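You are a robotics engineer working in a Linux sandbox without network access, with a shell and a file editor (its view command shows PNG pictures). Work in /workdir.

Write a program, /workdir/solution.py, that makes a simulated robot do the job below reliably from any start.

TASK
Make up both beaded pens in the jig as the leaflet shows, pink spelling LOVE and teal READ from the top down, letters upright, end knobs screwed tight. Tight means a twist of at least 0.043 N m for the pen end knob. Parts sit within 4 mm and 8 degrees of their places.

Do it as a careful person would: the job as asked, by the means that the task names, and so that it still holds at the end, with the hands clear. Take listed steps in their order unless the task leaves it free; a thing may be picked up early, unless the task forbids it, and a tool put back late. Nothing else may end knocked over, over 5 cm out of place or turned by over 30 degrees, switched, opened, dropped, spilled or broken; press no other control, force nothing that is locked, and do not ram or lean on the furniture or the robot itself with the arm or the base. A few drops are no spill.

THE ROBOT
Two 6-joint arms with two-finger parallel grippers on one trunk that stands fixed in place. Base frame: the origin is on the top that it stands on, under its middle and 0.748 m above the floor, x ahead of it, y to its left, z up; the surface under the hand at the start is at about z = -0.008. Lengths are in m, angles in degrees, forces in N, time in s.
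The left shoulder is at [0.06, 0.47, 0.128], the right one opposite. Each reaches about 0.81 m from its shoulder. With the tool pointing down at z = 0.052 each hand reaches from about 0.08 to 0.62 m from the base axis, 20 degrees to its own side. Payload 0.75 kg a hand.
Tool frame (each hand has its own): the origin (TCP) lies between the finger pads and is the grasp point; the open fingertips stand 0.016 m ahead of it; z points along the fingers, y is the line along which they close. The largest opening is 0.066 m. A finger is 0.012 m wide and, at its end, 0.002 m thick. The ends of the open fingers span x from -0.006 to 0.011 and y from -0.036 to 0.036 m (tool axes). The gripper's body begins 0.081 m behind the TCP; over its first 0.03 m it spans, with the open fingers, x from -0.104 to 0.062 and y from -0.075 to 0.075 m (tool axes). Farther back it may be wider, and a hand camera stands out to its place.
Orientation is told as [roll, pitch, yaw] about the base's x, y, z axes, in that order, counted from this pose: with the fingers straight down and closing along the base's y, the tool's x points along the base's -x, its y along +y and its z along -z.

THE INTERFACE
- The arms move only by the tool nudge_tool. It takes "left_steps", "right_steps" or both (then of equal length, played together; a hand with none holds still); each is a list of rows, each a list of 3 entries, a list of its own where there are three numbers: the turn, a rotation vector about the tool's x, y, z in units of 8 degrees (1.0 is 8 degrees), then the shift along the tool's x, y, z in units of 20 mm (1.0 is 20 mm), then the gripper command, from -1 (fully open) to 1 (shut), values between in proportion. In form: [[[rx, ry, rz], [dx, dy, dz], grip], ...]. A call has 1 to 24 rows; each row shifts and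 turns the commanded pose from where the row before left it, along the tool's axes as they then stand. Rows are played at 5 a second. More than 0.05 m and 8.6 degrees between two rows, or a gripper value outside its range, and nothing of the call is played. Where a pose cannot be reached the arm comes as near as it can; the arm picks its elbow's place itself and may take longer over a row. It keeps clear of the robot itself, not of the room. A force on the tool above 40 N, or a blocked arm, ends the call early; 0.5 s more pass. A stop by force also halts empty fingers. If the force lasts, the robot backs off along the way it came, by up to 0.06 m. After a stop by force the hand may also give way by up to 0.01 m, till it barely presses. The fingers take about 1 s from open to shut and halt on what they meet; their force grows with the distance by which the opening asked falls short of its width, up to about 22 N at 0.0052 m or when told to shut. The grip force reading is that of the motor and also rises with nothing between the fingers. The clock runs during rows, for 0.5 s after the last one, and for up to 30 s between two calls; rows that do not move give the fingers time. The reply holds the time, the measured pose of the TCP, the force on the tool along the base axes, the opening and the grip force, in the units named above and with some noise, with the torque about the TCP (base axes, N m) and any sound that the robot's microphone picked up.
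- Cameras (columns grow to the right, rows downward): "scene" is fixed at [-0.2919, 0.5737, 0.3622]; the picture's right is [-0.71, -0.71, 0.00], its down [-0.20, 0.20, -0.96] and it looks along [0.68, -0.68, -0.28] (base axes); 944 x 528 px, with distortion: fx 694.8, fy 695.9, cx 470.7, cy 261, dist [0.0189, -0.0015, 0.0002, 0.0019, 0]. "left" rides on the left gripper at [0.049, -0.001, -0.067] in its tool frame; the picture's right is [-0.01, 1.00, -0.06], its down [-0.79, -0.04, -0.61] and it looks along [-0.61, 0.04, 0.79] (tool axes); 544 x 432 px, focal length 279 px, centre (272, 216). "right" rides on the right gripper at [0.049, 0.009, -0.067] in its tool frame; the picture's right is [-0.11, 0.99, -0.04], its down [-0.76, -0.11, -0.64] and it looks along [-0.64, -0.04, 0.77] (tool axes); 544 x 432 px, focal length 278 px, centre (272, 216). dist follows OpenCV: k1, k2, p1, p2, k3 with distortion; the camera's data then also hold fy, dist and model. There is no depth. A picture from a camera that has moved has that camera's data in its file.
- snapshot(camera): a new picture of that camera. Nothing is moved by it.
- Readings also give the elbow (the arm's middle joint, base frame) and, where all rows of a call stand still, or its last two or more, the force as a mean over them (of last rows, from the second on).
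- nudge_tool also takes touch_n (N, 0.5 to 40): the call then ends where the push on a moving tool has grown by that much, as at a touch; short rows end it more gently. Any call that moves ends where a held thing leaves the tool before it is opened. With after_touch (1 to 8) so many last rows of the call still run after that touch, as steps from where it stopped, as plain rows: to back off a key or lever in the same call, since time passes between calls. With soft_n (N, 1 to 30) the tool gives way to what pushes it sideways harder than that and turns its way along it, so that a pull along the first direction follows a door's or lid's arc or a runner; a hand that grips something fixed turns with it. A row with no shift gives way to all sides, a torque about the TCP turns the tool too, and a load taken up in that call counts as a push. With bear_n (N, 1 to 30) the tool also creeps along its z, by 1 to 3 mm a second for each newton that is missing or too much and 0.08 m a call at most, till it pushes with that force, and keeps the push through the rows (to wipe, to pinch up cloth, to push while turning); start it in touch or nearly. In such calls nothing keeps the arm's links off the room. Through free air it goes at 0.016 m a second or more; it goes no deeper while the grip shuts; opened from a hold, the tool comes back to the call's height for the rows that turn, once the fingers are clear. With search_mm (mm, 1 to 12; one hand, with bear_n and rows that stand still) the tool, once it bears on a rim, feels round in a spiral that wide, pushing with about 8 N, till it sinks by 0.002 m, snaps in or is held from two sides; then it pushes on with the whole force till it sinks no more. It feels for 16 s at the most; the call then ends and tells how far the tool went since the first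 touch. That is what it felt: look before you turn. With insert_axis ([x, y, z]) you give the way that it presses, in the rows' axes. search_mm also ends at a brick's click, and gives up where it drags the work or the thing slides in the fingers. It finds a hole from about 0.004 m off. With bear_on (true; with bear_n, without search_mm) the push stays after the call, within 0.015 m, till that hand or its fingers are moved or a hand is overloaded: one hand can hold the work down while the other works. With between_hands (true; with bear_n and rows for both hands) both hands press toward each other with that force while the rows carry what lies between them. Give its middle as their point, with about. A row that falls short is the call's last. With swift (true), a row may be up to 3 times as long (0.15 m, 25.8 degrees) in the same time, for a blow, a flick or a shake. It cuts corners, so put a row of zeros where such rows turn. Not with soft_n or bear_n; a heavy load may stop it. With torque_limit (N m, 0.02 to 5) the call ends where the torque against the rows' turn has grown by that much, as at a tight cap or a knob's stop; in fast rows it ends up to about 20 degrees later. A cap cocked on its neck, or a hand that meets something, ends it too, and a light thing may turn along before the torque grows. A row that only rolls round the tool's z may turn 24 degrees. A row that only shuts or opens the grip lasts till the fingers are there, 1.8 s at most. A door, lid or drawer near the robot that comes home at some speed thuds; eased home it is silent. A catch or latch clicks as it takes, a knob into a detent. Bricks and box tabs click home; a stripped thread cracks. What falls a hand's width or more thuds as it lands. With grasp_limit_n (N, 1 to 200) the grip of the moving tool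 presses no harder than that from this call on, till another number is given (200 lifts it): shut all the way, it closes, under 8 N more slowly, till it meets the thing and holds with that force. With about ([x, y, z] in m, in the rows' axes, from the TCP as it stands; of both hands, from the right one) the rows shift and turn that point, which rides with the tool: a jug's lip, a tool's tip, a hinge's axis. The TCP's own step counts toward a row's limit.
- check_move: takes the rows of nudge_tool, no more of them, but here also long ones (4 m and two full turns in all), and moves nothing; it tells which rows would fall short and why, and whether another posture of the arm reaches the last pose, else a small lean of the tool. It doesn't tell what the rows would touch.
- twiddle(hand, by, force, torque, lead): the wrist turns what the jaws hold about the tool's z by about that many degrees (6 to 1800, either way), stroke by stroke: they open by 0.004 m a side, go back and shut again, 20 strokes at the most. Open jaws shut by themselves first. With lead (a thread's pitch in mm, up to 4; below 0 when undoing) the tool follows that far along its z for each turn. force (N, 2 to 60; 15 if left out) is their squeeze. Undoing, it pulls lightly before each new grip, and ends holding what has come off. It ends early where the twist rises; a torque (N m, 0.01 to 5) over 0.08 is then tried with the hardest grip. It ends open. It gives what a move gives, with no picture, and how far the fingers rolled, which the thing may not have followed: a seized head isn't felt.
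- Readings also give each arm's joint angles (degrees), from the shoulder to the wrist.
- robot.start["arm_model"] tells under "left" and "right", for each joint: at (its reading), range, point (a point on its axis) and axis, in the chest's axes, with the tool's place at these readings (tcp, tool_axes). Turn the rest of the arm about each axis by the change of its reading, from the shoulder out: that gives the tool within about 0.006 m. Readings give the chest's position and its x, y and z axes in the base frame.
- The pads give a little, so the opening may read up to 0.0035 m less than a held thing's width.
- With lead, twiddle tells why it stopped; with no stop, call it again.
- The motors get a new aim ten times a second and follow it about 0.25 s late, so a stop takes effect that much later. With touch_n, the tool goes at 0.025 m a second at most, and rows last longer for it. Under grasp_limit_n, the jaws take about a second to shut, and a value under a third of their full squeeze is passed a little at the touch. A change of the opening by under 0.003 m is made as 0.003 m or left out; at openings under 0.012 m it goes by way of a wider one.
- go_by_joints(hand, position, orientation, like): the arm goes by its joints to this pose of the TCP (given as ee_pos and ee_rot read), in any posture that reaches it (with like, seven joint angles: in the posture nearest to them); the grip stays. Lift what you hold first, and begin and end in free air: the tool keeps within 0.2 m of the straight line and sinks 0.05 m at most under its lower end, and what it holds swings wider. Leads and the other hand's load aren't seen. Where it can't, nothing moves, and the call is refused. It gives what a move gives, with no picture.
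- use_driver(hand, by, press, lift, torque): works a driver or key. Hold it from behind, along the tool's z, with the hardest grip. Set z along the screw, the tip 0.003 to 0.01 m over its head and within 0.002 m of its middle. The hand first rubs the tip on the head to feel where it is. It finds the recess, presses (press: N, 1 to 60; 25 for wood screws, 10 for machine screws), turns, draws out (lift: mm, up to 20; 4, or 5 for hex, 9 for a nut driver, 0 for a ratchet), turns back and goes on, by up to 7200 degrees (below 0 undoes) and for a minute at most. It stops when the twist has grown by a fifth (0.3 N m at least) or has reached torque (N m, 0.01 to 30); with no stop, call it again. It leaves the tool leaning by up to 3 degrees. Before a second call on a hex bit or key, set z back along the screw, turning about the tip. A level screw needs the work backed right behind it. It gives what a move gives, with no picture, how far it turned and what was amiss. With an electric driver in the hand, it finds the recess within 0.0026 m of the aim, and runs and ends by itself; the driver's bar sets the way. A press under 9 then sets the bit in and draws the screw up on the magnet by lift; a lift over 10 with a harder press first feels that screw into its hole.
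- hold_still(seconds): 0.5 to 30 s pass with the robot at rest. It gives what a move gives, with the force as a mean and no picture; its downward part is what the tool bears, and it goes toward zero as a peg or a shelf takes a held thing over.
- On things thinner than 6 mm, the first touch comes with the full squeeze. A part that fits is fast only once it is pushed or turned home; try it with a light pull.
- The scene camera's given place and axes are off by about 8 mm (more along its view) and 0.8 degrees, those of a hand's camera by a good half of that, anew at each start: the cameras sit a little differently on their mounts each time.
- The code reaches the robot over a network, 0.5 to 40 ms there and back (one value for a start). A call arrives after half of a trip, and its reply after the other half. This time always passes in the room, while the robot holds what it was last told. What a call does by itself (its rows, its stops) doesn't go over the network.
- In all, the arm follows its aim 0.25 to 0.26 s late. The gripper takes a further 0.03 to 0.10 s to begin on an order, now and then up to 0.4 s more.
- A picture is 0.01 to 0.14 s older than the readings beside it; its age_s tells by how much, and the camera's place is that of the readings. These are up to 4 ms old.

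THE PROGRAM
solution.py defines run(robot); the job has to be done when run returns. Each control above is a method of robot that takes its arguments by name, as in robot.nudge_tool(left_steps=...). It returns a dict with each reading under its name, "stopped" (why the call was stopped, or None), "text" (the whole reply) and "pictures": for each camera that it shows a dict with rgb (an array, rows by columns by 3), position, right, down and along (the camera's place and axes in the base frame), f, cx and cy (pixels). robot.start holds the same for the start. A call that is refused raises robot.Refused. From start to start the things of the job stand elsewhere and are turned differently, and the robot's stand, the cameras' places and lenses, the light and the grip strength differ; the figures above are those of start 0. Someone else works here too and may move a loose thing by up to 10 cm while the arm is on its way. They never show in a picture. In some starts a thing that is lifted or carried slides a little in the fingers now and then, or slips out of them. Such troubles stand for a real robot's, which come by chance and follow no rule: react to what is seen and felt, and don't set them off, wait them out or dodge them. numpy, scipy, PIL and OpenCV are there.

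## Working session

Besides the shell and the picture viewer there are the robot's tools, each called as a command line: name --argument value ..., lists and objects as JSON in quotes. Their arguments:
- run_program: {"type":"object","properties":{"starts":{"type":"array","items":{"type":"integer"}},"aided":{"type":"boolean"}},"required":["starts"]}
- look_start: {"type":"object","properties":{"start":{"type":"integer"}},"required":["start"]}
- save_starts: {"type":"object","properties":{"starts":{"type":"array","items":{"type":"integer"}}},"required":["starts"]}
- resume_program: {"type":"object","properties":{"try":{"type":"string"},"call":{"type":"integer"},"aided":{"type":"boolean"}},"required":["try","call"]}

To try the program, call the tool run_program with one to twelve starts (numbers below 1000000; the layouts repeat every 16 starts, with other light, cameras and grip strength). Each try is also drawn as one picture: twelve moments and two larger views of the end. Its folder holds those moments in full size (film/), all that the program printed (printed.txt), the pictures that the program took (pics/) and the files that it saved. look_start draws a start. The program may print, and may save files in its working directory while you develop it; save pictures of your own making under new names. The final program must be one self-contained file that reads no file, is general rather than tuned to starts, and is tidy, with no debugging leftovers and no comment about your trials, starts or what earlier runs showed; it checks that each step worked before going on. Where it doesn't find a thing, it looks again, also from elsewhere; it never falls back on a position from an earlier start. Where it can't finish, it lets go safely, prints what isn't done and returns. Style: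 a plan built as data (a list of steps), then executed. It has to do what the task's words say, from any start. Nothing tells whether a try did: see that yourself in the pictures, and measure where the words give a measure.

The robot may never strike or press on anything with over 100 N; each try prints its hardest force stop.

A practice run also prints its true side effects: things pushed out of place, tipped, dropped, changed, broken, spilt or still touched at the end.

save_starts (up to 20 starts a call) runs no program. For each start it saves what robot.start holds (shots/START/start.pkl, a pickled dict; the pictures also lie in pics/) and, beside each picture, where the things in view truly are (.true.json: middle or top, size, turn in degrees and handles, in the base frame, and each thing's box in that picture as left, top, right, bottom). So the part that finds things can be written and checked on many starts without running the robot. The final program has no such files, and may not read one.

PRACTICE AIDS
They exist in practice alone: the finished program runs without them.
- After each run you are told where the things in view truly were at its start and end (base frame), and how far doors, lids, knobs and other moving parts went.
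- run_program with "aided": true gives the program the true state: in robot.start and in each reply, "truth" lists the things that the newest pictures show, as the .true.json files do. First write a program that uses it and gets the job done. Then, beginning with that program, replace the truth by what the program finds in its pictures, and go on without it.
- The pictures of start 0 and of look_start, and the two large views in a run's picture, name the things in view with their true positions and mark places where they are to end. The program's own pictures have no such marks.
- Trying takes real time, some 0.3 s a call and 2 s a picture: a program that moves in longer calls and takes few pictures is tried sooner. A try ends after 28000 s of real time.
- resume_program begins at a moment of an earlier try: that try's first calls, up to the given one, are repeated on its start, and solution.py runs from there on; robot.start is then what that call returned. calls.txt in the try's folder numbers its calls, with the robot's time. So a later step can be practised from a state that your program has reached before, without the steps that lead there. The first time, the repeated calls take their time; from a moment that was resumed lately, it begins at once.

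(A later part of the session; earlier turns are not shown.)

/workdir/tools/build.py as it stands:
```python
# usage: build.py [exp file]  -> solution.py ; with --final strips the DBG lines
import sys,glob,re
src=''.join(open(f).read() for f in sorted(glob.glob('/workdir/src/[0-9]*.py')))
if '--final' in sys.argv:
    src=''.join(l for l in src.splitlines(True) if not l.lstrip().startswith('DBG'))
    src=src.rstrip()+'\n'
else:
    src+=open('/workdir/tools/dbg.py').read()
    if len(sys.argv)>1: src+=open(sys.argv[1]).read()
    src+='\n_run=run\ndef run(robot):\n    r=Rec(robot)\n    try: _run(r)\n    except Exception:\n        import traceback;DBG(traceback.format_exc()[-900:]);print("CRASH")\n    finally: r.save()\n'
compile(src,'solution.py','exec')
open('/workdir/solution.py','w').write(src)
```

run_program --starts '[147,148,149,151,154,155,158,161]' --aided true

```text
start 147: the program ran to its end; ended at 2450 s after 1880 calls; force stops 0; side effects: none; picture: runs/045_start147/film.png
truly, at the start (base frame, m): pink pen barrel middle [0.251, 0.244, 0.012], turned 82.0 degrees; white letter bead middle [0.322, -0.133, 0.001], turned -158.0 degrees; purple letter bead middle [0.361, 0.133, 0.001], turned -132.0 degrees; orange letter bead middle [0.422, -0.179, 0.001], turned 169.0 degrees; red letter bead middle [0.446, -0.059, 0.001], turned 126.0 degrees; teal pen barrel middle [0.296, 0.222, 0.012], turned 67.0 degrees; green letter bead middle [0.37, -0.159, 0.001], turned 126.0 degrees; yellow letter bead middle [0.522, -0.216, 0.001], turned 26.0 degrees; white letter bead middle [0.4, -0.079, 0.001], turned 18.0 degrees; blue letter bead middle [0.305, 0.123, 0.001], turned -104.0 degrees; pen end knob middle [0.407,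 0.107, 0.002], turned -91.0 degrees; pen end knob middle [0.068, 0.193, 0.002], turned -32.0 degrees; pen rest middle [0.284, 0.253, 0.001], turned -110.0 degrees; leaflet middle [0.594, 0.099, 0.126], turned -84.0 degrees; flower type block middle [0.256, 0.438, 0.005], turned -100.0 degrees; letter b type block middle [0.312, 0.47, 0.005], turned -101.0 degrees
truly, at the end (base frame, m): pink pen barrel middle [0.339, 0.049, 0.085], turned -28.0 degrees; white letter bead middle [0.339, 0.049, 0.103], turned 93.0 degrees; purple letter bead middle [0.339, 0.049, 0.118], turned -175.0 degrees; orange letter bead middle [0.339, 0.049, 0.133], turned -86.0 degrees; red letter bead middle [0.339, 0.049, 0.148], turned 94.0 degrees; teal pen barrel middle [0.349, -0.033, 0.085], turned -24.0 degrees; green letter bead middle [0.349, -0.033, 0.103], turned -82.0 degrees; yellow letter bead middle [0.349, -0.033, 0.118], turned 98.0 degrees; white letter bead middle [0.35, -0.033, 0.133], turned 7.0 degrees; blue letter bead middle [0.35, -0.033, 0.148], turned -83.0 degrees; pen end knob middle [0.35, -0.033, 0.164], turned 45.0 degrees; pen end knob middle [0.339, 0.049, 0.164], turned 130.0 degrees; letter s type block middle [0.245, 0.52, 0.006], turned -41.0 degrees; letter l type block middle [0.177, 0.511, 0.006], turned -95.0 degrees; letter i type block middle [0.224, 0.576, 0.006], turned -37.0 degrees; letter i type block middle [0.187, 0.446, 0.006], turned -94.0 degrees

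start 148: the program ran to its end; ended at 2179 s after 1578 calls; force stops 0; side effects: none; picture: runs/045_start148/film.png
truly, at the start (base frame, m): pink pen barrel middle [0.281, 0.126, 0.01], turned 83.0 degrees; white letter bead middle [0.433, -0.151, 0.001], turned -36.0 degrees; purple letter bead middle [0.462, -0.226, 0.001], turned -148.0 degrees; orange letter bead middle [0.424, -0.198, 0.001], turned -47.0 degrees; red letter bead middle [0.457, -0.09, 0.001], turned -52.0 degrees; teal pen barrel middle [0.325, 0.117, 0.011], turned -98.0 degrees; green letter bead middle [0.408, -0.288, 0.001], turned 65.0 degrees; yellow letter bead middle [0.278, -0.012, 0.001], turned 68.0 degrees; white letter bead middle [0.471, -0.128, 0.001], turned -130.0 degrees; blue letter bead middle [0.302, -0.092, 0.001], turned -114.0 degrees; pen end knob middle [0.42, -0.116, 0.002], turned -136.0 degrees; pen end knob middle [0.527, 0.114, 0.002], turned 34.0 degrees; pen rest middle [0.305, 0.126, 0.001], turned -97.0 degrees; flower type block middle [0.362, 0.283, 0.005], turned -48.0 degrees; letter b type block middle [0.428, 0.325, 0.005], turned -50.0 degrees; letter i type block middle [0.296, 0.347, 0.006], turned -125.0 degrees
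truly, at the end (base frame, m): pink pen barrel middle [0.36, -0.089, 0.081], turned -98.0 degrees; white letter bead middle [0.36, -0.089, 0.098], turned -99.0 degrees; purple letter bead middle [0.36, -0.089, 0.113], turned 172.0 degrees; orange letter bead middle [0.36, -0.089, 0.127], turned -7.0 degrees; red letter bead middle [0.36, -0.089, 0.142], turned -8.0 degrees; teal pen barrel middle [0.352, -0.169, 0.081], turned -40.0 degrees; green letter bead middle [0.352, -0.169, 0.098], turned 84.0 degrees; yellow letter bead middle [0.352, -0.169, 0.113], turned 82.0 degrees; white letter bead middle [0.352, -0.169, 0.127], turned -98.0 degrees; blue letter bead middle [0.352, -0.169, 0.142], turned -9.0 degrees; pen end knob middle [0.36, -0.089, 0.157], turned 157.0 degrees; pen end knob middle [0.352, -0.169, 0.157], turned -59.0 degrees; letter x type block middle [0.312, 0.474, 0.005], turned -128.0 degrees; letter l type block middle [0.285, 0.416, 0.006], turned -133.0 degrees; letter i type block middle [0.371, 0.457, 0.006], turned -62.0 degrees; letter s type block middle [0.357, 0.403, 0.005], turned -51.0 degrees
start the gold knob (teal pen): the gold knob is no longer where it was

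start 149: the program ran to its end; ended at 2300 s after 1674 calls; force stops 0; side effects: none; picture: runs/045_start149/film.png
truly, at the start (base frame, m): pink pen barrel middle [0.361, 0.118, 0.017], turned 86.0 degrees; white letter bead middle [0.113, -0.248, 0.005], turned -61.0 degrees; purple letter bead middle [0.367, -0.246, 0.005], turned 57.0 degrees; orange letter bead middle [0.423, -0.177, 0.005], turned 6.0 degrees; red letter bead middle [0.345, -0.346, 0.005], turned -6.0 degrees; teal pen barrel middle [0.412, 0.119, 0.017], turned 86.0 degrees; green letter bead middle [0.172, -0.158, 0.005], turned 35.0 degrees; yellow letter bead middle [0.276, -0.418, 0.005], turned -106.0 degrees; white letter bead middle [0.291, -0.11, 0.005], turned 36.0 degrees; blue letter bead middle [0.219, -0.025, 0.005], turned 100.0 degrees; pen end knob middle [0.258, -0.166, 0.006], turned -108.0 degrees; pen end knob middle [0.213, 0.088, 0.006], turned -140.0 degrees; leaflet middle [0.581, -0.235, 0.137], turned -100.0 degrees; pen rest middle [0.388, 0.143, 0.006], turned -89.0 degrees; flower type block middle [0.306, 0.327, 0.009], turned -53.0 degrees; letter i type block middle [0.245, 0.343, 0.009], turned -53.0 degrees
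truly, at the end (base frame, m): pink pen barrel middle [0.358, -0.075, 0.091], turned -29.0 degrees; white letter bead middle [0.36, -0.158, 0.139], turned 177.0 degrees; purple letter bead middle [0.359, -0.075, 0.124], turned -92.0 degrees; orange letter bead middle [0.358, -0.076, 0.139], turned -91.0 degrees; red letter bead middle [0.358, -0.076, 0.154], turned -1.0 degrees; teal pen barrel middle [0.36, -0.158, 0.091], turned -33.0 degrees; green letter bead middle [0.36, -0.158, 0.109], turned -4.0 degrees; yellow letter bead middle [0.36, -0.158, 0.124], turned 87.0 degrees; white letter bead middle [0.359, -0.075, 0.109], turned 89.0 degrees; blue letter bead middle [0.361, -0.158, 0.154], turned -92.0 degrees; pen end knob middle [0.359, -0.076, 0.171], turned -158.0 degrees; pen end knob middle [0.36, -0.158, 0.171], turned 135.0 degrees
thread the blue R bead (teal pen): stopped in row 7 (right hand): the held thing left the tool; the commanded pose is now the measured one

start 151: the program ran to its end; ended at 2571 s after 1891 calls; force stops 0; side effects: none; picture: runs/045_start151/film.png
truly, at the start (base frame, m): pink pen barrel middle [0.326, 0.183, 0.01], turned 46.0 degrees; white letter bead middle [0.26, 0.07, -0.001], turned 19.0 degrees; purple letter bead middle [0.288, -0.309, -0.001], turned -47.0 degrees; orange letter bead middle [0.251, -0.066, -0.001], turned -14.0 degrees; red letter bead middle [0.356, -0.125, -0.001], turned -40.0 degrees; teal pen barrel middle [0.373, 0.197, 0.01], turned 10.0 degrees; green letter bead middle [0.473, 0.044, -0.001], turned 36.0 degrees; yellow letter bead middle [0.268, -0.176, -0.001], turned -89.0 degrees; white letter bead middle [0.45, -0.133, -0.001], turned -21.0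 degrees; blue letter bead middle [0.445, -0.198, -0.001], turned -77.0 degrees; pen end knob middle [0.21, -0.037, 0.0], turned -137.0 degrees; pen end knob middle [0.208, 0.286, 0.0], turned -37.0 degrees; pen rest middle [0.344, 0.205, -0.001], turned -76.0 degrees; leaflet middle [0.612, 0.088, 0.132], turned -82.0 degrees; flower type block middle [0.245, 0.415, 0.003], turned -77.0 degrees; letter i type block middle [0.184, 0.46, 0.002], turned -41.0 degrees
truly, at the end (base frame, m): pink pen barrel middle [0.346, 0.061, 0.081], turned -85.0 degrees; white letter bead middle [0.354, -0.02, 0.128], turned 96.0 degrees; purple letter bead middle [0.346, 0.061, 0.113], turned -176.0 degrees; orange letter bead middle [0.346, 0.062, 0.128], turned 4.0 degrees; red letter bead middle [0.346, 0.061, 0.142], turned -86.0 degrees; teal pen barrel middle [0.353, -0.02, 0.081], turned -25.0 degrees; green letter bead middle [0.354, -0.02, 0.098], turned -85.0 degrees; yellow letter bead middle [0.353, -0.02, 0.113], turned 4.0 degrees; white letter bead middle [0.346, 0.061, 0.098], turned 93.0 degrees; blue letter bead middle [0.354, -0.02, 0.142], turned -87.0 degrees; pen end knob middle [0.353, -0.02, 0.158], turned 159.0 degrees; pen end knob middle [0.346, 0.061, 0.158], turned 21.0 degrees; letter s type block middle [0.254, 0.541, 0.003], turned -127.0 degrees; letter l type block middle [0.188, 0.542, 0.003], turned -103.0 degrees; letter i type block middle [0.184, 0.46, 0.002], turned -41.0 degrees; flower type block middle [0.245, 0.415, 0.003], turned -77.0 degrees
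free the green D bead (teal pen): the green D bead is no longer where it was

start 154: the program ran to its end; ended at 2174 s after 1618 calls; force stops 0; side effects: none; picture: runs/045_start154/film.png
truly, at the start (base frame, m): pink pen barrel middle [0.15, -0.043, 0.01], turned 103.0 degrees; white letter bead middle [0.193, -0.187, 0.0], turned -179.0 degrees; purple letter bead middle [0.273, -0.125, 0.0], turned 30.0 degrees; orange letter bead middle [0.201, -0.257, 0.0], turned -88.0 degrees; red letter bead middle [0.329, -0.299, 0.0], turned 61.0 degrees; teal pen barrel middle [0.195, -0.028, 0.01], turned 103.0 degrees; green letter bead middle [0.493, -0.329, 0.0], turned -106.0 degrees; yellow letter bead middle [0.36, -0.41, 0.0], turned -11.0 degrees; white letter bead middle [0.286, -0.214, 0.0], turned -168.0 degrees; blue letter bead middle [0.432, -0.079, 0.0], turned 75.0 degrees; pen end knob middle [0.496, -0.146, 0.001], turned -110.0 degrees; pen end knob middle [0.365, 0.142, 0.001], turned 26.0 degrees; leaflet middle [0.555, 0.557, 0.116], turned -83.0 degrees; heart type block middle [0.337, 0.44, 0.004], turned -80.0 degrees; letter r type block middle [0.392, 0.395, 0.005], turned -133.0 degrees; letter e type block middle [0.387, 0.338, 0.004], turned -98.0 degrees
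truly, at the end (base frame, m): pink pen barrel middle [0.363, -0.159, 0.08], turned -29.0 degrees; white letter bead middle [0.363, -0.16, 0.096], turned 4.0 degrees; purple letter bead middle [0.363, -0.159, 0.111], turned 94.0 degrees; orange letter bead middle [0.363, -0.16, 0.125], turned 93.0 degrees; red letter bead middle [0.363, -0.16, 0.139], turned -86.0 degrees; teal pen barrel middle [0.371, -0.238, 0.08], turned 96.0 degrees; green letter bead middle [0.372, -0.238, 0.096], turned 3.0 degrees; yellow letter bead middle [0.372, -0.238, 0.111], turned 4.0 degrees; white letter bead middle [0.372, -0.238, 0.125], turned -175.0 degrees; blue letter bead middle [0.372, -0.238, 0.139], turned -175.0 degrees; pen end knob middle [0.372, -0.238, 0.155], turned -32.0 degrees; pen end knob middle [0.363, -0.16, 0.155], turned 42.0 degrees; type chase middle [0.235, 0.571, 0.002], turned -69.0 degrees; letter i type block middle [0.243, 0.382, 0.004], turned -130.0 degrees; letter x type block middle [0.186, 0.384, 0.004], turned -48.0 degrees; heart type block middle [0.337, 0.44, 0.004], turned -80.0 degrees
centre the gold knob (teal pen): the pen still leans

start 155: the program ran to its end; ended at 2751 s after 1980 calls; force stops 0; side effects: none; picture: runs/045_start155/film.png
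truly, at the start (base frame, m): pink pen barrel middle [0.357, 0.234, 0.011], turned -168.0 degrees; white letter bead middle [0.413, 0.028, 0.0], turned -67.0 degrees; purple letter bead middle [0.399, -0.075, 0.0], turned 27.0 degrees; orange letter bead middle [0.386, -0.004, 0.0], turned -20.0 degrees; red letter bead middle [0.337, -0.252, 0.0], turned 61.0 degrees; teal pen barrel middle [0.406, 0.251, 0.011], turned 152.0 degrees; green letter bead middle [0.25, 0.084, 0.0], turned -129.0 degrees; yellow letter bead middle [0.394, 0.099, 0.0], turned 117.0 degrees; white letter bead middle [0.311, 0.098, 0.0], turned 59.0 degrees; blue letter bead middle [0.351, -0.319, 0.0], turned 56.0 degrees; pen end knob middle [0.442, 0.01, 0.001], turned -62.0 degrees; pen end knob middle [0.088, 0.174, 0.001], turned 137.0 degrees; pen rest middle [0.379, 0.258, 0.001], turned -69.0 degrees; leaflet middle [0.59, 0.016, 0.128], turned -90.0 degrees; flower type block middle [0.278, 0.433, 0.005], turned -119.0 degrees; letter b type block middle [0.34, 0.477, 0.006], turned -76.0 degrees
truly, at the end (base frame, m): pink pen barrel middle [0.343, 0.05, 0.078], turned -88.0 degrees; white letter bead middle [0.342, 0.05, 0.095], turned -179.0 degrees; purple letter bead middle [0.343, 0.05, 0.108], turned -179.0 degrees; orange letter bead middle [0.342, 0.05, 0.122], turned -89.0 degrees; red letter bead middle [0.342, 0.05, 0.136], turned -178.0 degrees; teal pen barrel middle [0.346, -0.027, 0.078], turned -27.0 degrees; green letter bead middle [0.347, -0.027, 0.095], turned -90.0 degrees; yellow letter bead middle [0.346, -0.027, 0.108], turned 91.0 degrees; white letter bead middle [0.346, -0.027, 0.122], turned 90.0 degrees; blue letter bead middle [0.347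, -0.027, 0.136], turned -179.0 degrees; pen end knob middle [0.347, -0.027, 0.152], turned 137.0 degrees; pen end knob middle [0.342, 0.05, 0.152], turned 154.0 degrees; letter i type block middle [0.203, 0.475, 0.006], turned -132.0 degrees; letter l type block middle [0.193, 0.54, 0.004], turned -134.0 degrees; letter s type block middle [0.273, 0.527, 0.004], turned -116.0 degrees; flower type block middle [0.278, 0.433, 0.005], turned -119.0 degrees
free the orange O bead (pink pen): the left hand bears on something

start 158: the program ran to its end; ended at 2337 s after 1704 calls; force stops 0; side effects: none; picture: runs/045_start158/film.png
truly, at the start (base frame, m): pink pen barrel middle [0.297, 0.114, 0.01], turned -89.0 degrees; white letter bead middle [0.406, 0.003, -0.001], turned -30.0 degrees; purple letter bead middle [0.444, -0.337, -0.001], turned -44.0 degrees; orange letter bead middle [0.356, -0.014, -0.001], turned 26.0 degrees; red letter bead middle [0.333, -0.443, -0.001], turned -135.0 degrees; teal pen barrel middle [0.34, 0.101, 0.01], turned -87.0 degrees; green letter bead middle [0.213, -0.025, -0.001], turned 38.0 degrees; yellow letter bead middle [0.33, -0.331, -0.001], turned 127.0 degrees; white letter bead middle [0.306, -0.166, -0.001], turned 88.0 degrees; blue letter bead middle [0.411, -0.044, -0.001], turned -74.0 degrees; pen end knob middle [0.45, -0.037, -0.001], turned 44.0 degrees; pen end knob middle [0.422, 0.252, -0.001], turned 148.0 degrees; pen rest middle [0.323, 0.119, 0.0], turned -105.0 degrees; flower type block middle [0.254, 0.305, 0.003], turned -60.0 degrees; leaflet middle [0.608, -0.122, 0.134], turned -84.0 degrees; letter b type block middle [0.316, 0.351, 0.003], turned -68.0 degrees
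truly, at the end (base frame, m): pink pen barrel middle [0.351, -0.064, 0.076], turned -25.0 degrees; white letter bead middle [0.351, -0.064, 0.093], turned -87.0 degrees; purple letter bead middle [0.352, -0.064, 0.107], turned 2.0 degrees; orange letter bead middle [0.352, -0.064, 0.121], turned 3.0 degrees; red letter bead middle [0.352, -0.064, 0.134], turned -87.0 degrees; teal pen barrel middle [0.358, -0.141, 0.076], turned -28.0 degrees; green letter bead middle [0.359, -0.141, 0.093], turned 93.0 degrees; yellow letter bead middle [0.358, -0.142, 0.107], turned -86.0 degrees; white letter bead middle [0.359, -0.142, 0.121], turned -177.0 degrees; blue letter bead middle [0.359, -0.141, 0.134], turned -178.0 degrees; pen end knob middle [0.359, -0.141, 0.15], turned -3.0 degrees; pen end knob middle [0.352, -0.064, 0.15], turned -47.0 degrees; letter x type block middle [0.188, 0.486, 0.003], turned -35.0 degrees; letter l type block middle [0.186, 0.408, 0.004], turned -70.0 degrees; heart type block middle [0.339, 0.433, 0.003], turned -98.0 degrees; letter r type block middle [0.382, 0.506, 0.003], turned -73.0 degrees

start 161: the program ran to its end; ended at 2064 s after 1525 calls; force stops 0; side effects: none; picture: runs/045_start161/film.png
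truly, at the start (base frame, m): pink pen barrel middle [0.288, -0.1, 0.015], turned -68.0 degrees; white letter bead middle [0.243, -0.509, 0.005], turned 44.0 degrees; purple letter bead middle [0.298, -0.205, 0.005], turned 1.0 degrees; orange letter bead middle [0.276, -0.361, 0.005], turned -5.0 degrees; red letter bead middle [0.281, -0.405, 0.005], turned -97.0 degrees; teal pen barrel middle [0.336, -0.082, 0.015], turned -68.0 degrees; green letter bead middle [0.372, -0.232, 0.005], turned 122.0 degrees; yellow letter bead middle [0.234, -0.446, 0.005], turned 175.0 degrees; white letter bead middle [0.459, -0.326, 0.005], turned -61.0 degrees; blue letter bead middle [0.208, -0.325, 0.005], turned -102.0 degrees; pen end knob middle [0.44, -0.464, 0.006], turned -42.0 degrees; pen end knob middle [0.428, -0.193, 0.006], turned 107.0 degrees; leaflet middle [0.563, 0.397, 0.126], turned -86.0 degrees; side stick middle [0.31, 0.586, 0.007], turned 4.0 degrees; type chase middle [0.251, 0.41, 0.006], turned -142.0 degrees; spacing bar middle [0.264, 0.584, 0.005], turned -85.0 degrees
truly, at the end (base frame, m): pink pen barrel middle [0.341, -0.305, 0.092], turned -32.0 degrees; white letter bead middle [0.341, -0.305, 0.11], turned -178.0 degrees; purple letter bead middle [0.34, -0.305, 0.126], turned 2.0 degrees; orange letter bead middle [0.341, -0.305, 0.141], turned 1.0 degrees; red letter bead middle [0.341, -0.305, 0.157], turned -179.0 degrees; teal pen barrel middle [0.346, -0.392, 0.092], turned 93.0 degrees; green letter bead middle [0.347, -0.391, 0.11], turned -178.0 degrees; yellow letter bead middle [0.347, -0.392, 0.126], turned -87.0 degrees; white letter bead middle [0.346, -0.392, 0.141], turned -88.0 degrees; blue letter bead middle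 [0.346, -0.392, 0.157], turned 91.0 degrees; pen end knob middle [0.341, -0.305, 0.174], turned -158.0 degrees; pen end knob middle [0.346, -0.392, 0.174], turned -65.0 degrees; spacing bar middle [0.218, 0.581, 0.005], turned -88.0 degrees; spacing bar middle [0.264, 0.584, 0.005], turned -85.0 degrees; spacing bar middle [0.172, 0.578, 0.005], turned -84.0 degrees; type chase middle [0.251, 0.41, 0.006], turned -142.0 degrees
```

```bash
cd /workdir; for d in runs/045_start*; do echo "== ${d: -3}"; grep -h "before\|squared\|skews\|TROUBLE\|  centre\|Traceback\|Error" $d/dbg.txt | sed 's/^#[0-9]* *//; s/ pen:.*//' | cut -c1-110; done
```

```text
== 147
before [-6. 0. -8. -7.] [-8. 0. -9. -5.]
squared pin:-4 whi:-3 pur:-1 ora:-2 red:-2
skews [-3. -2. -1. -3.] 4
before [-11. -12. -12. -5.] [-11. -11. -12. -6.]
squared tea:0 gre:2 yel:2 whi:1 blu:1
skews [3. 1. -1. 5.] 4
== 148
TROUBLE start the gold knob (teal pen) the gold knob is no longer where it was
before [-4. -6. -5. -7.] [-5. -4. -6. -5.]
squared pin:-2 whi:-3 pur:-2 ora:-1 red:-2
skews [-5. -1. -1. 0.] 4
before [-8. -8. -8. -8.] [-6. -8. -9. -6.]
squared tea:-4 gre:0 yel:-2 whi:-2 blu:-3
skews [1. -4. -3. -3.] 4
== 149
TROUBLE thread the blue R bead (teal pen) stopped in row 7 (right hand): the held thing left the tool; the com
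before [-2. -2. -2. 0.] [-2. -2. -1. 0.]
squared pin:0 whi:-2 pur:-3 ora:-2 red:-2
skews [-1. -4. -1. -2.] 4
before [-7. -6. -7. -7.] [-6. -5. -7. -8.]
squared tea:-4 gre:-5 yel:-4 whi:-4 blu:-3
skews [-5. -5. -5. -2.] 4
== 151
TROUBLE free the green D bead (teal pen) the green D bead is no longer where it was
before [-13. -12. -12. -10.] [-13. -10. -12. -7.]
squared pin:-1 whi:-3 pur:-2 ora:-2 red:-2
skews [-3. -3. -2. -2.] 4
before [-10. -22. -22. -20.] [-10. -22. -22. -19.]
squared tea:-1 gre:-1 yel:-2 whi:0 blu:-3
skews [1. -1. 0. -4.] 4
centre right -28.772 0.999 150.
centre left -28.725 0.991 150.
== 154
before [-9. -10. -10. -10.] [-9. -11. -10. -10.]
squared pin:-5 whi:-2 pur:-2 ora:-3 red:-2
skews [-3. -1. -3. -1.] 4
before [-9. -9. -9. -10.] [-8. -9. -10. -8.]
squared tea:0 gre:-3 yel:-2 whi:-1 blu:-1
skews [-2. -1. -1. -1.] 4
centre right -29.15 0.994 165.
TROUBLE centre the gold knob (teal pen) the pen still leans
centre right -29.119 0.998 165.
== 155
TROUBLE free the orange O bead (pink pen) the left hand bears on something
before [19. -16. -34. 1.] [19. -15. -34. 1.]
squared pin:-1 whi:-2 pur:-2 ora:-2 red:-1
skews [-4. -2. -1. -1.] 4
before [11. 4. 8. -10.] [11. 5. 8. -10.]
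squared tea:0 gre:-3 yel:-2 whi:-2 blu:-2
skews [-2. -2. -2. -1.] 4
centre right -28.36 0.998 150.
== 158
before [-4. 11. -2. 10.] [-4. 11. -2. 12.]
squared pin:0 whi:-2 pur:-3 ora:-2 red:-2
skews [-1. -4. -1. -3.] 4
before [-9. -4. -7. -6.] [-10. -3. -5. -7.]
squared tea:-3 gre:-2 yel:-1 whi:-2 blu:-3
skews [-1. 0. -2. -2.] 4
== 161
before [-8. -8. -8. -8.] [-8. -8. -8. -8.]
squared pin:-5 whi:-1 pur:-1 ora:-2 red:-2
skews [-1. -2. -1. -2.] 4
before [-4. -4. -10. -5.] [-5. -3. -10. -6.]
squared tea:-0 gre:-1 yel:-0 whi:-1 blu:-2
skews [-2. 0. -1. -3.] 4
```

```bash
cd /workdir && python tools/build.py --final && cp -r src old/src_046 && md5sum solution.py && wc -l solution.py && awk 'length>100' solution.py; grep -n "DBG\|pickle\|open(\|truth\|save_job" solution.py; tail -12 solution.py
```

```text
cde5c82f39b37476a344b31565e813b6  solution.py
2235 solution.py


def run(robot):
    job, to_do = Job(robot), list(PLAN)
    for step in PLAN:
        if job.carry_out(step) or step.action == "free":
            to_do.remove(step)
        elif step.action not in ("square", "centre"):
            break
    job.withdraw()
    for step in to_do:
        print(f"Not done: {step}")
```

run_program --starts '[162,163,164,165,166,167,168,169]'

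```text
start 162: the program ran to its end; ended at 2093 s after 1567 calls; force stops 0; side effects: none; picture: runs/046_start162/film.png
truly, at the start (base frame, m): pink pen barrel middle [0.239, 0.155, 0.016], turned -71.0 degrees; white letter bead middle [0.233, -0.02, 0.005], turned -25.0 degrees; purple letter bead middle [0.355, 0.077, 0.005], turned -45.0 degrees; orange letter bead middle [0.309, -0.203, 0.005], turned -48.0 degrees; red letter bead middle [0.225, 0.035, 0.005], turned 146.0 degrees; teal pen barrel middle [0.288, 0.167, 0.016], turned -71.0 degrees; green letter bead middle [0.178, -0.296, 0.005], turned -179.0 degrees; yellow letter bead middle [0.47, -0.057, 0.005], turned 92.0 degrees; white letter bead middle [0.221, -0.255, 0.005], turned 143.0 degrees; blue letter bead middle [0.448, -0.306, 0.005], turned 155.0 degrees; pen end knob middle [0.453, 0.069, 0.006], turned -109.0 degrees; pen end knob middle [0.461, 0.177, 0.006], turned -59.0 degrees; heart type block middle [0.391, 0.464, 0.008], turned -47.0 degrees; letter i type block middle [0.337, 0.519, 0.009], turned -85.0 degrees; letter s type block middle [0.324, 0.444, 0.009], turned -77.0 degrees; letter e type block middle [0.468, 0.424, 0.008], turned -50.0 degrees
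truly, at the end (base frame, m): pink pen barrel middle [0.361, -0.039, 0.092], turned -95.0 degrees; white letter bead middle [0.361, -0.039, 0.11], turned -4.0 degrees; purple letter bead middle [0.361, -0.039, 0.125], turned -5.0 degrees; orange letter bead middle [0.361, -0.039, 0.141], turned 175.0 degrees; red letter bead middle [0.361, -0.039, 0.156], turned 175.0 degrees; teal pen barrel middle [0.356, -0.126, 0.092], turned -35.0 degrees; green letter bead middle [0.356, -0.126, 0.11], turned 87.0 degrees; yellow letter bead middle [0.356, -0.126, 0.125], turned 176.0 degrees; white letter bead middle [0.356, -0.126, 0.141], turned -96.0 degrees; blue letter bead middle [0.356, -0.126, 0.156], turned -96.0 degrees; pen end knob middle [0.361, -0.039, 0.174], turned -165.0 degrees; pen end knob middle [0.356, -0.126, 0.174], turned -175.0 degrees; letter x type block middle [0.279, 0.524, 0.008], turned -110.0 degrees; letter l type block middle [0.273, 0.455, 0.008], turned -37.0 degrees; letter i type block middle [0.337, 0.519, 0.009], turned -85.0 degrees; letter s type block middle [0.324, 0.444, 0.009], turned -77.0 degrees

start 163: the program ran to its end; ended at 2290 s after 1648 calls; force stops 0; side effects: none; picture: runs/046_start163/film.png
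truly, at the start (base frame, m): pink pen barrel middle [0.251, 0.244, 0.012], turned 82.0 degrees; white letter bead middle [0.322, -0.133, 0.001], turned -158.0 degrees; purple letter bead middle [0.361, 0.133, 0.001], turned -132.0 degrees; orange letter bead middle [0.422, -0.179, 0.001], turned 169.0 degrees; red letter bead middle [0.446, -0.059, 0.001], turned 126.0 degrees; teal pen barrel middle [0.296, 0.222, 0.012], turned 67.0 degrees; green letter bead middle [0.37, -0.159, 0.001], turned 126.0 degrees; yellow letter bead middle [0.522, -0.216, 0.001], turned 26.0 degrees; white letter bead middle [0.4, -0.079, 0.001], turned 18.0 degrees; blue letter bead middle [0.305, 0.123, 0.001], turned -104.0 degrees; pen end knob middle [0.407, 0.107, 0.002], turned -91.0 degrees; pen end knob middle [0.068, 0.193, 0.002], turned -32.0 degrees; pen rest middle [0.284, 0.253, 0.001], turned -110.0 degrees; leaflet middle [0.594, 0.099, 0.126], turned -84.0 degrees; flower type block middle [0.256, 0.438, 0.005], turned -100.0 degrees; letter i type block middle [0.187, 0.446, 0.006], turned -94.0 degrees
truly, at the end (base frame, m): pink pen barrel middle [0.339, 0.05, 0.085], turned -29.0 degrees; white letter bead middle [0.339, 0.05, 0.103], turned 92.0 degrees; purple letter bead middle [0.339, 0.05, 0.118], turned -177.0 degrees; orange letter bead middle [0.339, 0.05, 0.133], turned -87.0 degrees; red letter bead middle [0.339, 0.049, 0.148], turned 94.0 degrees; teal pen barrel middle [0.348, -0.034, 0.085], turned -28.0 degrees; green letter bead middle [0.348, -0.033, 0.103], turned -86.0 degrees; yellow letter bead middle [0.348, -0.034, 0.118], turned 93.0 degrees; white letter bead middle [0.348, -0.034, 0.133], turned 4.0 degrees; blue letter bead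 middle [0.348, -0.033, 0.148], turned -86.0 degrees; pen end knob middle [0.348, -0.034, 0.164], turned 40.0 degrees; pen end knob middle [0.339, 0.05, 0.164], turned 129.0 degrees; letter s type block middle [0.245, 0.52, 0.006], turned -41.0 degrees; letter l type block middle [0.177, 0.511, 0.006], turned -95.0 degrees; letter i type block middle [0.224, 0.576, 0.006], turned -37.0 degrees; letter i type block middle [0.187, 0.446, 0.006], turned -94.0 degrees
thread the white E bead (teal pen): the white E bead is no longer where it was

start 164: the program ran to its end; ended at 2186 s after 1650 calls; force stops 0; side effects: none; picture: runs/046_start164/film.png
truly, at the start (base frame, m): pink pen barrel middle [0.281, 0.126, 0.01], turned 83.0 degrees; white letter bead middle [0.433, -0.151, 0.001], turned -36.0 degrees; purple letter bead middle [0.462, -0.226, 0.001], turned -148.0 degrees; orange letter bead middle [0.424, -0.198, 0.001], turned -47.0 degrees; red letter bead middle [0.457, -0.09, 0.001], turned -52.0 degrees; teal pen barrel middle [0.325, 0.117, 0.011], turned -98.0 degrees; green letter bead middle [0.408, -0.288, 0.001], turned 65.0 degrees; yellow letter bead middle [0.278, -0.012, 0.001], turned 68.0 degrees; white letter bead middle [0.471, -0.128, 0.001], turned -130.0 degrees; blue letter bead middle [0.302, -0.092, 0.001], turned -114.0 degrees; pen end knob middle [0.42, -0.116, 0.002], turned -136.0 degrees; pen end knob middle [0.527, 0.114, 0.002], turned 34.0 degrees; pen rest middle [0.305, 0.126, 0.001], turned -97.0 degrees; leaflet middle [0.61, -0.166, 0.121], turned -97.0 degrees; letter b type block middle [0.428, 0.325, 0.005], turned -50.0 degrees; letter e type block middle [0.484, 0.378, 0.005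], turned -149.0 degrees
truly, at the end (base frame, m): pink pen barrel middle [0.36, -0.089, 0.081], turned -101.0 degrees; white letter bead middle [0.36, -0.09, 0.098], turned 171.0 degrees; purple letter bead middle [0.361, -0.09, 0.113], turned 173.0 degrees; orange letter bead middle [0.36, -0.089, 0.127], turned -8.0 degrees; red letter bead middle [0.36, -0.09, 0.142], turned -8.0 degrees; teal pen barrel middle [0.352, -0.169, 0.081], turned -36.0 degrees; green letter bead middle [0.353, -0.169, 0.098], turned 84.0 degrees; yellow letter bead middle [0.353, -0.169, 0.113], turned 83.0 degrees; white letter bead middle [0.353, -0.169, 0.127], turned -99.0 degrees; blue letter bead middle [0.353, -0.169, 0.142], turned -7.0 degrees; pen end knob middle [0.36, -0.09, 0.157], turned -86.0 degrees; pen end knob middle [0.354, -0.169, 0.157], turned -2.0 degrees; letter x type block middle [0.312, 0.474, 0.005], turned -128.0 degrees; letter l type block middle [0.285, 0.416, 0.006], turned -133.0 degrees; letter i type block middle [0.371, 0.457, 0.006], turned -62.0 degrees; letter s type block middle [0.357, 0.403, 0.005], turned -51.0 degrees
free the orange O bead (pink pen): the orange O bead is no longer where it was

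start 165: the program ran to its end; ended at 2292 s after 1736 calls; force stops 0; side effects: none; picture: runs/046_start165/film.png
truly, at the start (base frame, m): pink pen barrel middle [0.361, 0.118, 0.017], turned 86.0 degrees; white letter bead middle [0.113, -0.248, 0.005], turned -61.0 degrees; purple letter bead middle [0.367, -0.246, 0.005], turned 57.0 degrees; orange letter bead middle [0.423, -0.177, 0.005], turned 6.0 degrees; red letter bead middle [0.345, -0.346, 0.005], turned -6.0 degrees; teal pen barrel middle [0.412, 0.119, 0.017], turned 86.0 degrees; green letter bead middle [0.172, -0.158, 0.005], turned 35.0 degrees; yellow letter bead middle [0.276, -0.418, 0.005], turned -106.0 degrees; white letter bead middle [0.291, -0.11, 0.005], turned 36.0 degrees; blue letter bead middle [0.219, -0.025, 0.005], turned 100.0 degrees; pen end knob middle [0.258, -0.166, 0.006], turned -108.0 degrees; pen end knob middle [0.213, 0.089, 0.006], turned -140.0 degrees; leaflet middle [0.581, -0.234, 0.137], turned -100.0 degrees; pen rest middle [0.388, 0.143, 0.006], turned -89.0 degrees; flower type block middle [0.306, 0.327, 0.009], turned -53.0 degrees; letter b type block middle [0.373, 0.334, 0.009], turned -68.0 degrees
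truly, at the end (base frame, m): pink pen barrel middle [0.359, -0.074, 0.091], turned -33.0 degrees; white letter bead middle [0.359, -0.075, 0.109], turned 89.0 degrees; purple letter bead middle [0.359, -0.074, 0.124], turned -91.0 degrees; orange letter bead middle [0.359, -0.074, 0.139], turned 89.0 degrees; red letter bead middle [0.359, -0.075, 0.154], turned 0.0 degrees; teal pen barrel middle [0.361, -0.159, 0.091], turned -29.0 degrees; green letter bead middle [0.361, -0.158, 0.109], turned 3.0 degrees; yellow letter bead middle [0.362, -0.159, 0.124], turned 92.0 degrees; white letter bead middle [0.362, -0.158, 0.139], turned 92.0 degrees; blue letter bead middle [0.362, -0.159, 0.154], turned -178.0 degrees; pen end knob middle [0.359, -0.075, 0.171], turned -160.0 degrees; pen end knob middle [0.362, -0.159, 0.171], turned 140.0 degrees; letter x type block middle [0.238, 0.484, 0.009], turned -26.0 degrees; letter i type block middle [0.29, 0.462, 0.009], turned -40.0 degrees; letter l type block middle [0.227, 0.403, 0.01], turned -74.0 degrees; letter s type block middle [0.305, 0.4, 0.01], turned -107.0 degrees
thread the white E bead (pink pen): the white E bead is no longer where it was
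tighten the gold knob (teal pen): it is not between the fingers

start 166: the program ran to its end; ended at 2618 s after 1895 calls; force stops 0; side effects: none; picture: runs/046_start166/film.png
truly, at the start (base frame, m): pink pen barrel middle [0.141, 0.126, 0.018], turned -52.0 degrees; white letter bead middle [0.227, -0.018, 0.007], turned 79.0 degrees; purple letter bead middle [0.254, 0.024, 0.007], turned 49.0 degrees; orange letter bead middle [0.422, 0.073, 0.007], turned -79.0 degrees; red letter bead middle [0.282, -0.234, 0.007], turned -93.0 degrees; teal pen barrel middle [0.183, 0.15, 0.018], turned -52.0 degrees; green letter bead middle [0.313, -0.153, 0.007], turned -66.0 degrees; yellow letter bead middle [0.365, -0.236, 0.007], turned 163.0 degrees; white letter bead middle [0.409, -0.217, 0.007], turned 40.0 degrees; blue letter bead middle [0.184, 0.027, 0.007], turned 49.0 degrees; pen end knob middle [0.27, 0.14, 0.008], turned -104.0 degrees; pen end knob middle [0.493, 0.25, 0.008], turned 157.0 degrees; pen rest middle [0.153, 0.153, 0.007], turned -60.0 degrees; flower type block middle [0.281, 0.448, 0.011], turned -126.0 degrees; leaflet middle [0.592, -0.055, 0.135], turned -87.0 degrees; letter b type block middle [0.34, 0.466, 0.011], turned -81.0 degrees
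truly, at the end (base frame, m): pink pen barrel middle [0.342, 0.059, 0.096], turned 90.0 degrees; white letter bead middle [0.343, 0.059, 0.115], turned 90.0 degrees; purple letter bead middle [0.343, 0.059, 0.131], turned 0.0 degrees; orange letter bead middle [0.343, 0.059, 0.147], turned 179.0 degrees; red letter bead middle [0.343, 0.059, 0.163], turned 179.0 degrees; teal pen barrel middle [0.345, -0.03, 0.096], turned -32.0 degrees; green letter bead middle [0.344, -0.03, 0.115], turned -91.0 degrees; yellow letter bead middle [0.345, -0.03, 0.131], turned 90.0 degrees; white letter bead middle [0.345, -0.03, 0.147], turned 178.0 degrees; blue letter bead middle [0.345, -0.03, 0.163], turned 89.0 degrees; pen end knob middle [0.343, 0.059, 0.18], turned -162.0 degrees; pen end knob middle [0.345, -0.03, 0.18], turned 70.0 degrees; letter i type block middle [0.218, 0.475, 0.01], turned -55.0 degrees; letter s type block middle [0.271, 0.538, 0.01], turned -49.0 degrees; flower type block middle [0.281, 0.448, 0.011], turned -126.0 degrees; letter b type block middle [0.34, 0.466, 0.011], turned -81.0 degrees
seat the pink barrel (pink pen): it has turned in the fingers
seat the pink barrel (pink pen): the left hand bears on something
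seat the pink barrel (pink pen): the right hand bears on something
seat the pink barrel (pink pen): the left hand bears on something
seat the pink barrel (pink pen): the right hand bears on something

start 167: the program ran to its end; ended at 2265 s after 1688 calls; force stops 0; side effects: none; picture: runs/046_start167/film.png
truly, at the start (base frame, m): pink pen barrel middle [0.326, 0.183, 0.01], turned 46.0 degrees; white letter bead middle [0.26, 0.07, -0.001], turned 19.0 degrees; purple letter bead middle [0.288, -0.309, -0.001], turned -47.0 degrees; orange letter bead middle [0.251, -0.066, -0.001], turned -14.0 degrees; red letter bead middle [0.356, -0.125, -0.001], turned -40.0 degrees; teal pen barrel middle [0.373, 0.197, 0.01], turned 10.0 degrees; green letter bead middle [0.473, 0.044, -0.001], turned 36.0 degrees; yellow letter bead middle [0.268, -0.176, -0.001], turned -89.0 degrees; white letter bead middle [0.45, -0.133, -0.001], turned -21.0 degrees; blue letter bead middle [0.445, -0.198, -0.001], turned -77.0 degrees; pen end knob middle [0.21, -0.037, 0.0], turned -137.0 degrees; pen end knob middle [0.208, 0.286, 0.0], turned -37.0 degrees; pen rest middle [0.344, 0.205, -0.001], turned -76.0 degrees; leaflet middle [0.612, 0.088, 0.132], turned -82.0 degrees; flower type block middle [0.245, 0.415, 0.003], turned -77.0 degrees; letter b type block middle [0.318, 0.491, 0.003], turned -86.0 degrees
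truly, at the end (base frame, m): pink pen barrel middle [0.345, 0.061, 0.081], turned -88.0 degrees; white letter bead middle [0.354, -0.02, 0.128], turned 94.0 degrees; purple letter bead middle [0.345, 0.061, 0.113], turned -176.0 degrees; orange letter bead middle [0.345, 0.062, 0.128], turned 4.0 degrees; red letter bead middle [0.345, 0.062, 0.142], turned -87.0 degrees; teal pen barrel middle [0.353, -0.021, 0.081], turned -28.0 degrees; green letter bead middle [0.353, -0.021, 0.098], turned 94.0 degrees; yellow letter bead middle [0.354, -0.021, 0.113], turned 4.0 degrees; white letter bead middle [0.346, 0.061, 0.098], turned 94.0 degrees; blue letter bead middle [0.354, -0.02, 0.142], turned 3.0 degrees; pen end knob middle [0.345, 0.061, 0.158], turned -173.0 degrees; pen end knob middle [0.354, -0.021, 0.158], turned -13.0 degrees; letter b type block middle [0.318, 0.491, 0.003], turned -86.0 degrees; pen rest middle [0.344, 0.205, -0.001], turned -76.0 degrees

start 168: the program ran to its end; ended at 2724 s after 2002 calls; force stops 0; side effects: none; picture: runs/046_start168/film.png
truly, at the start (base frame, m): pink pen barrel middle [0.167, 0.235, 0.01], turned 87.0 degrees; white letter bead middle [0.243, -0.017, 0.0], turned 114.0 degrees; purple letter bead middle [0.335, -0.242, 0.0], turned -143.0 degrees; orange letter bead middle [0.351, -0.329, 0.0], turned 90.0 degrees; red letter bead middle [0.53, -0.158, 0.0], turned 93.0 degrees; teal pen barrel middle [0.214, 0.246, 0.01], turned 84.0 degrees; green letter bead middle [0.204, 0.035, 0.0], turned -140.0 degrees; yellow letter bead middle [0.449, 0.096, 0.0], turned 48.0 degrees; white letter bead middle [0.434, -0.064, 0.0], turned 167.0 degrees; blue letter bead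 middle [0.454, -0.169, 0.0], turned -165.0 degrees; pen end knob middle [0.447, 0.032, 0.001], turned -163.0 degrees; pen end knob middle [0.386, 0.326, 0.001], turned -83.0 degrees; leaflet middle [0.584, 0.175, 0.115], turned -84.0 degrees; pen rest middle [0.187, 0.262, 0.0], turned -77.0 degrees; flower type block middle [0.268, 0.457, 0.004], turned -135.0 degrees
truly, at the end (base frame, m): pink pen barrel middle [0.344, 0.09, 0.089], turned 36.0 degrees; purple letter bead middle [0.345, 0.089, 0.123], turned -84.0 degrees; orange letter bead middle [0.344, 0.09, 0.139], turned -172.0 degrees; red letter bead middle [0.344, 0.09, 0.155], turned -173.0 degrees; teal pen barrel middle [0.354, 0.002, 0.089], turned -26.0 degrees; green letter bead middle [0.354, 0.001, 0.107], turned -175.0 degrees; yellow letter bead middle [0.354, 0.001, 0.123], turned 5.0 degrees; white letter bead middle [0.354, 0.001, 0.139], turned -176.0 degrees; blue letter bead middle [0.354, 0.002, 0.155], turned -176.0 degrees; pen end knob middle [0.344, 0.09, 0.172], turned -46.0 degrees; pen end knob middle [0.354, 0.002, 0.172], turned 92.0 degrees; letter s type block middle [0.225, 0.558, 0.004], turned -75.0 degrees; letter i type block middle [0.177, 0.501, 0.003], turned -127.0 degrees; flower type block middle [0.268, 0.457, 0.004], turned -135.0 degrees; letter l type block middle [0.166, 0.554, 0.003], turned -63.0 degrees; letter b type block middle [0.314, 0.5, 0.004], turned -67.0 degrees
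thread the white E bead (teal pen): the white E bead is no longer where it was

start 169: the program ran to its end; ended at 2516 s after 1784 calls; force stops 0; side effects: none; picture: runs/046_start169/film.png
truly, at the start (base frame, m): pink pen barrel middle [0.138, 0.139, 0.012], turned 96.0 degrees; white letter bead middle [0.369, -0.241, 0.002], turned 147.0 degrees; purple letter bead middle [0.316, 0.112, 0.002], turned -164.0 degrees; orange letter bead middle [0.488, -0.283, 0.002], turned -51.0 degrees; red letter bead middle [0.412, 0.111, 0.002], turned -78.0 degrees; teal pen barrel middle [0.184, 0.152, 0.012], turned 96.0 degrees; green letter bead middle [0.373, -0.363, 0.002], turned -6.0 degrees; yellow letter bead middle [0.166, -0.288, 0.002], turned 125.0 degrees; white letter bead middle [0.254, -0.03, 0.002], turned 176.0 degrees; blue letter bead middle [0.426, -0.239, 0.002], turned -45.0 degrees; pen end knob middle [0.326, 0.211, 0.003], turned -77.0 degrees; pen end knob middle [0.374, 0.074, 0.003], turned 24.0 degrees; letter b type block middle [0.383, 0.427, 0.006], turned -47.0 degrees; heart type block middle [0.381, 0.513, 0.006], turned -70.0 degrees; letter e type block middle [0.457, 0.464, 0.006], turned -107.0 degrees; letter s type block middle [0.319, 0.495, 0.006], turned -104.0 degrees
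truly, at the end (base frame, m): pink pen barrel middle [0.351, 0.001, 0.091], turned -97.0 degrees; white letter bead middle [0.351, 0.002, 0.11], turned 175.0 degrees; purple letter bead middle [0.352, 0.001, 0.125], turned 85.0 degrees; orange letter bead middle [0.351, 0.001, 0.141], turned -4.0 degrees; red letter bead middle [0.352, 0.001, 0.157], turned -94.0 degrees; teal pen barrel middle [0.345, -0.087, 0.091], turned -34.0 degrees; green letter bead middle [0.345, -0.087, 0.11], turned 176.0 degrees; yellow letter bead middle [0.345, -0.087, 0.125], turned 176.0 degrees; white letter bead middle [0.345, -0.087, 0.141], turned -96.0 degrees; blue letter bead middle [0.345, -0.088, 0.157], turned 85.0 degrees; pen end knob middle [0.345, -0.087, 0.175], turned -116.0 degrees; pen end knob middle [0.351, 0.001, 0.175], turned 80.0 degrees; letter l type block middle [0.263, 0.481, 0.006], turned -66.0 degrees; letter x type block middle [0.261, 0.559, 0.006], turned -136.0 degrees; letter i type block middle [0.246, 0.43, 0.006], turned -110.0 degrees; letter s type block middle [0.319, 0.495, 0.006], turned -104.0 degrees
thread the yellow A bead (teal pen): stopped in row 4 (right hand): the held thing left the tool; the commanded pose is now the measured one
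```

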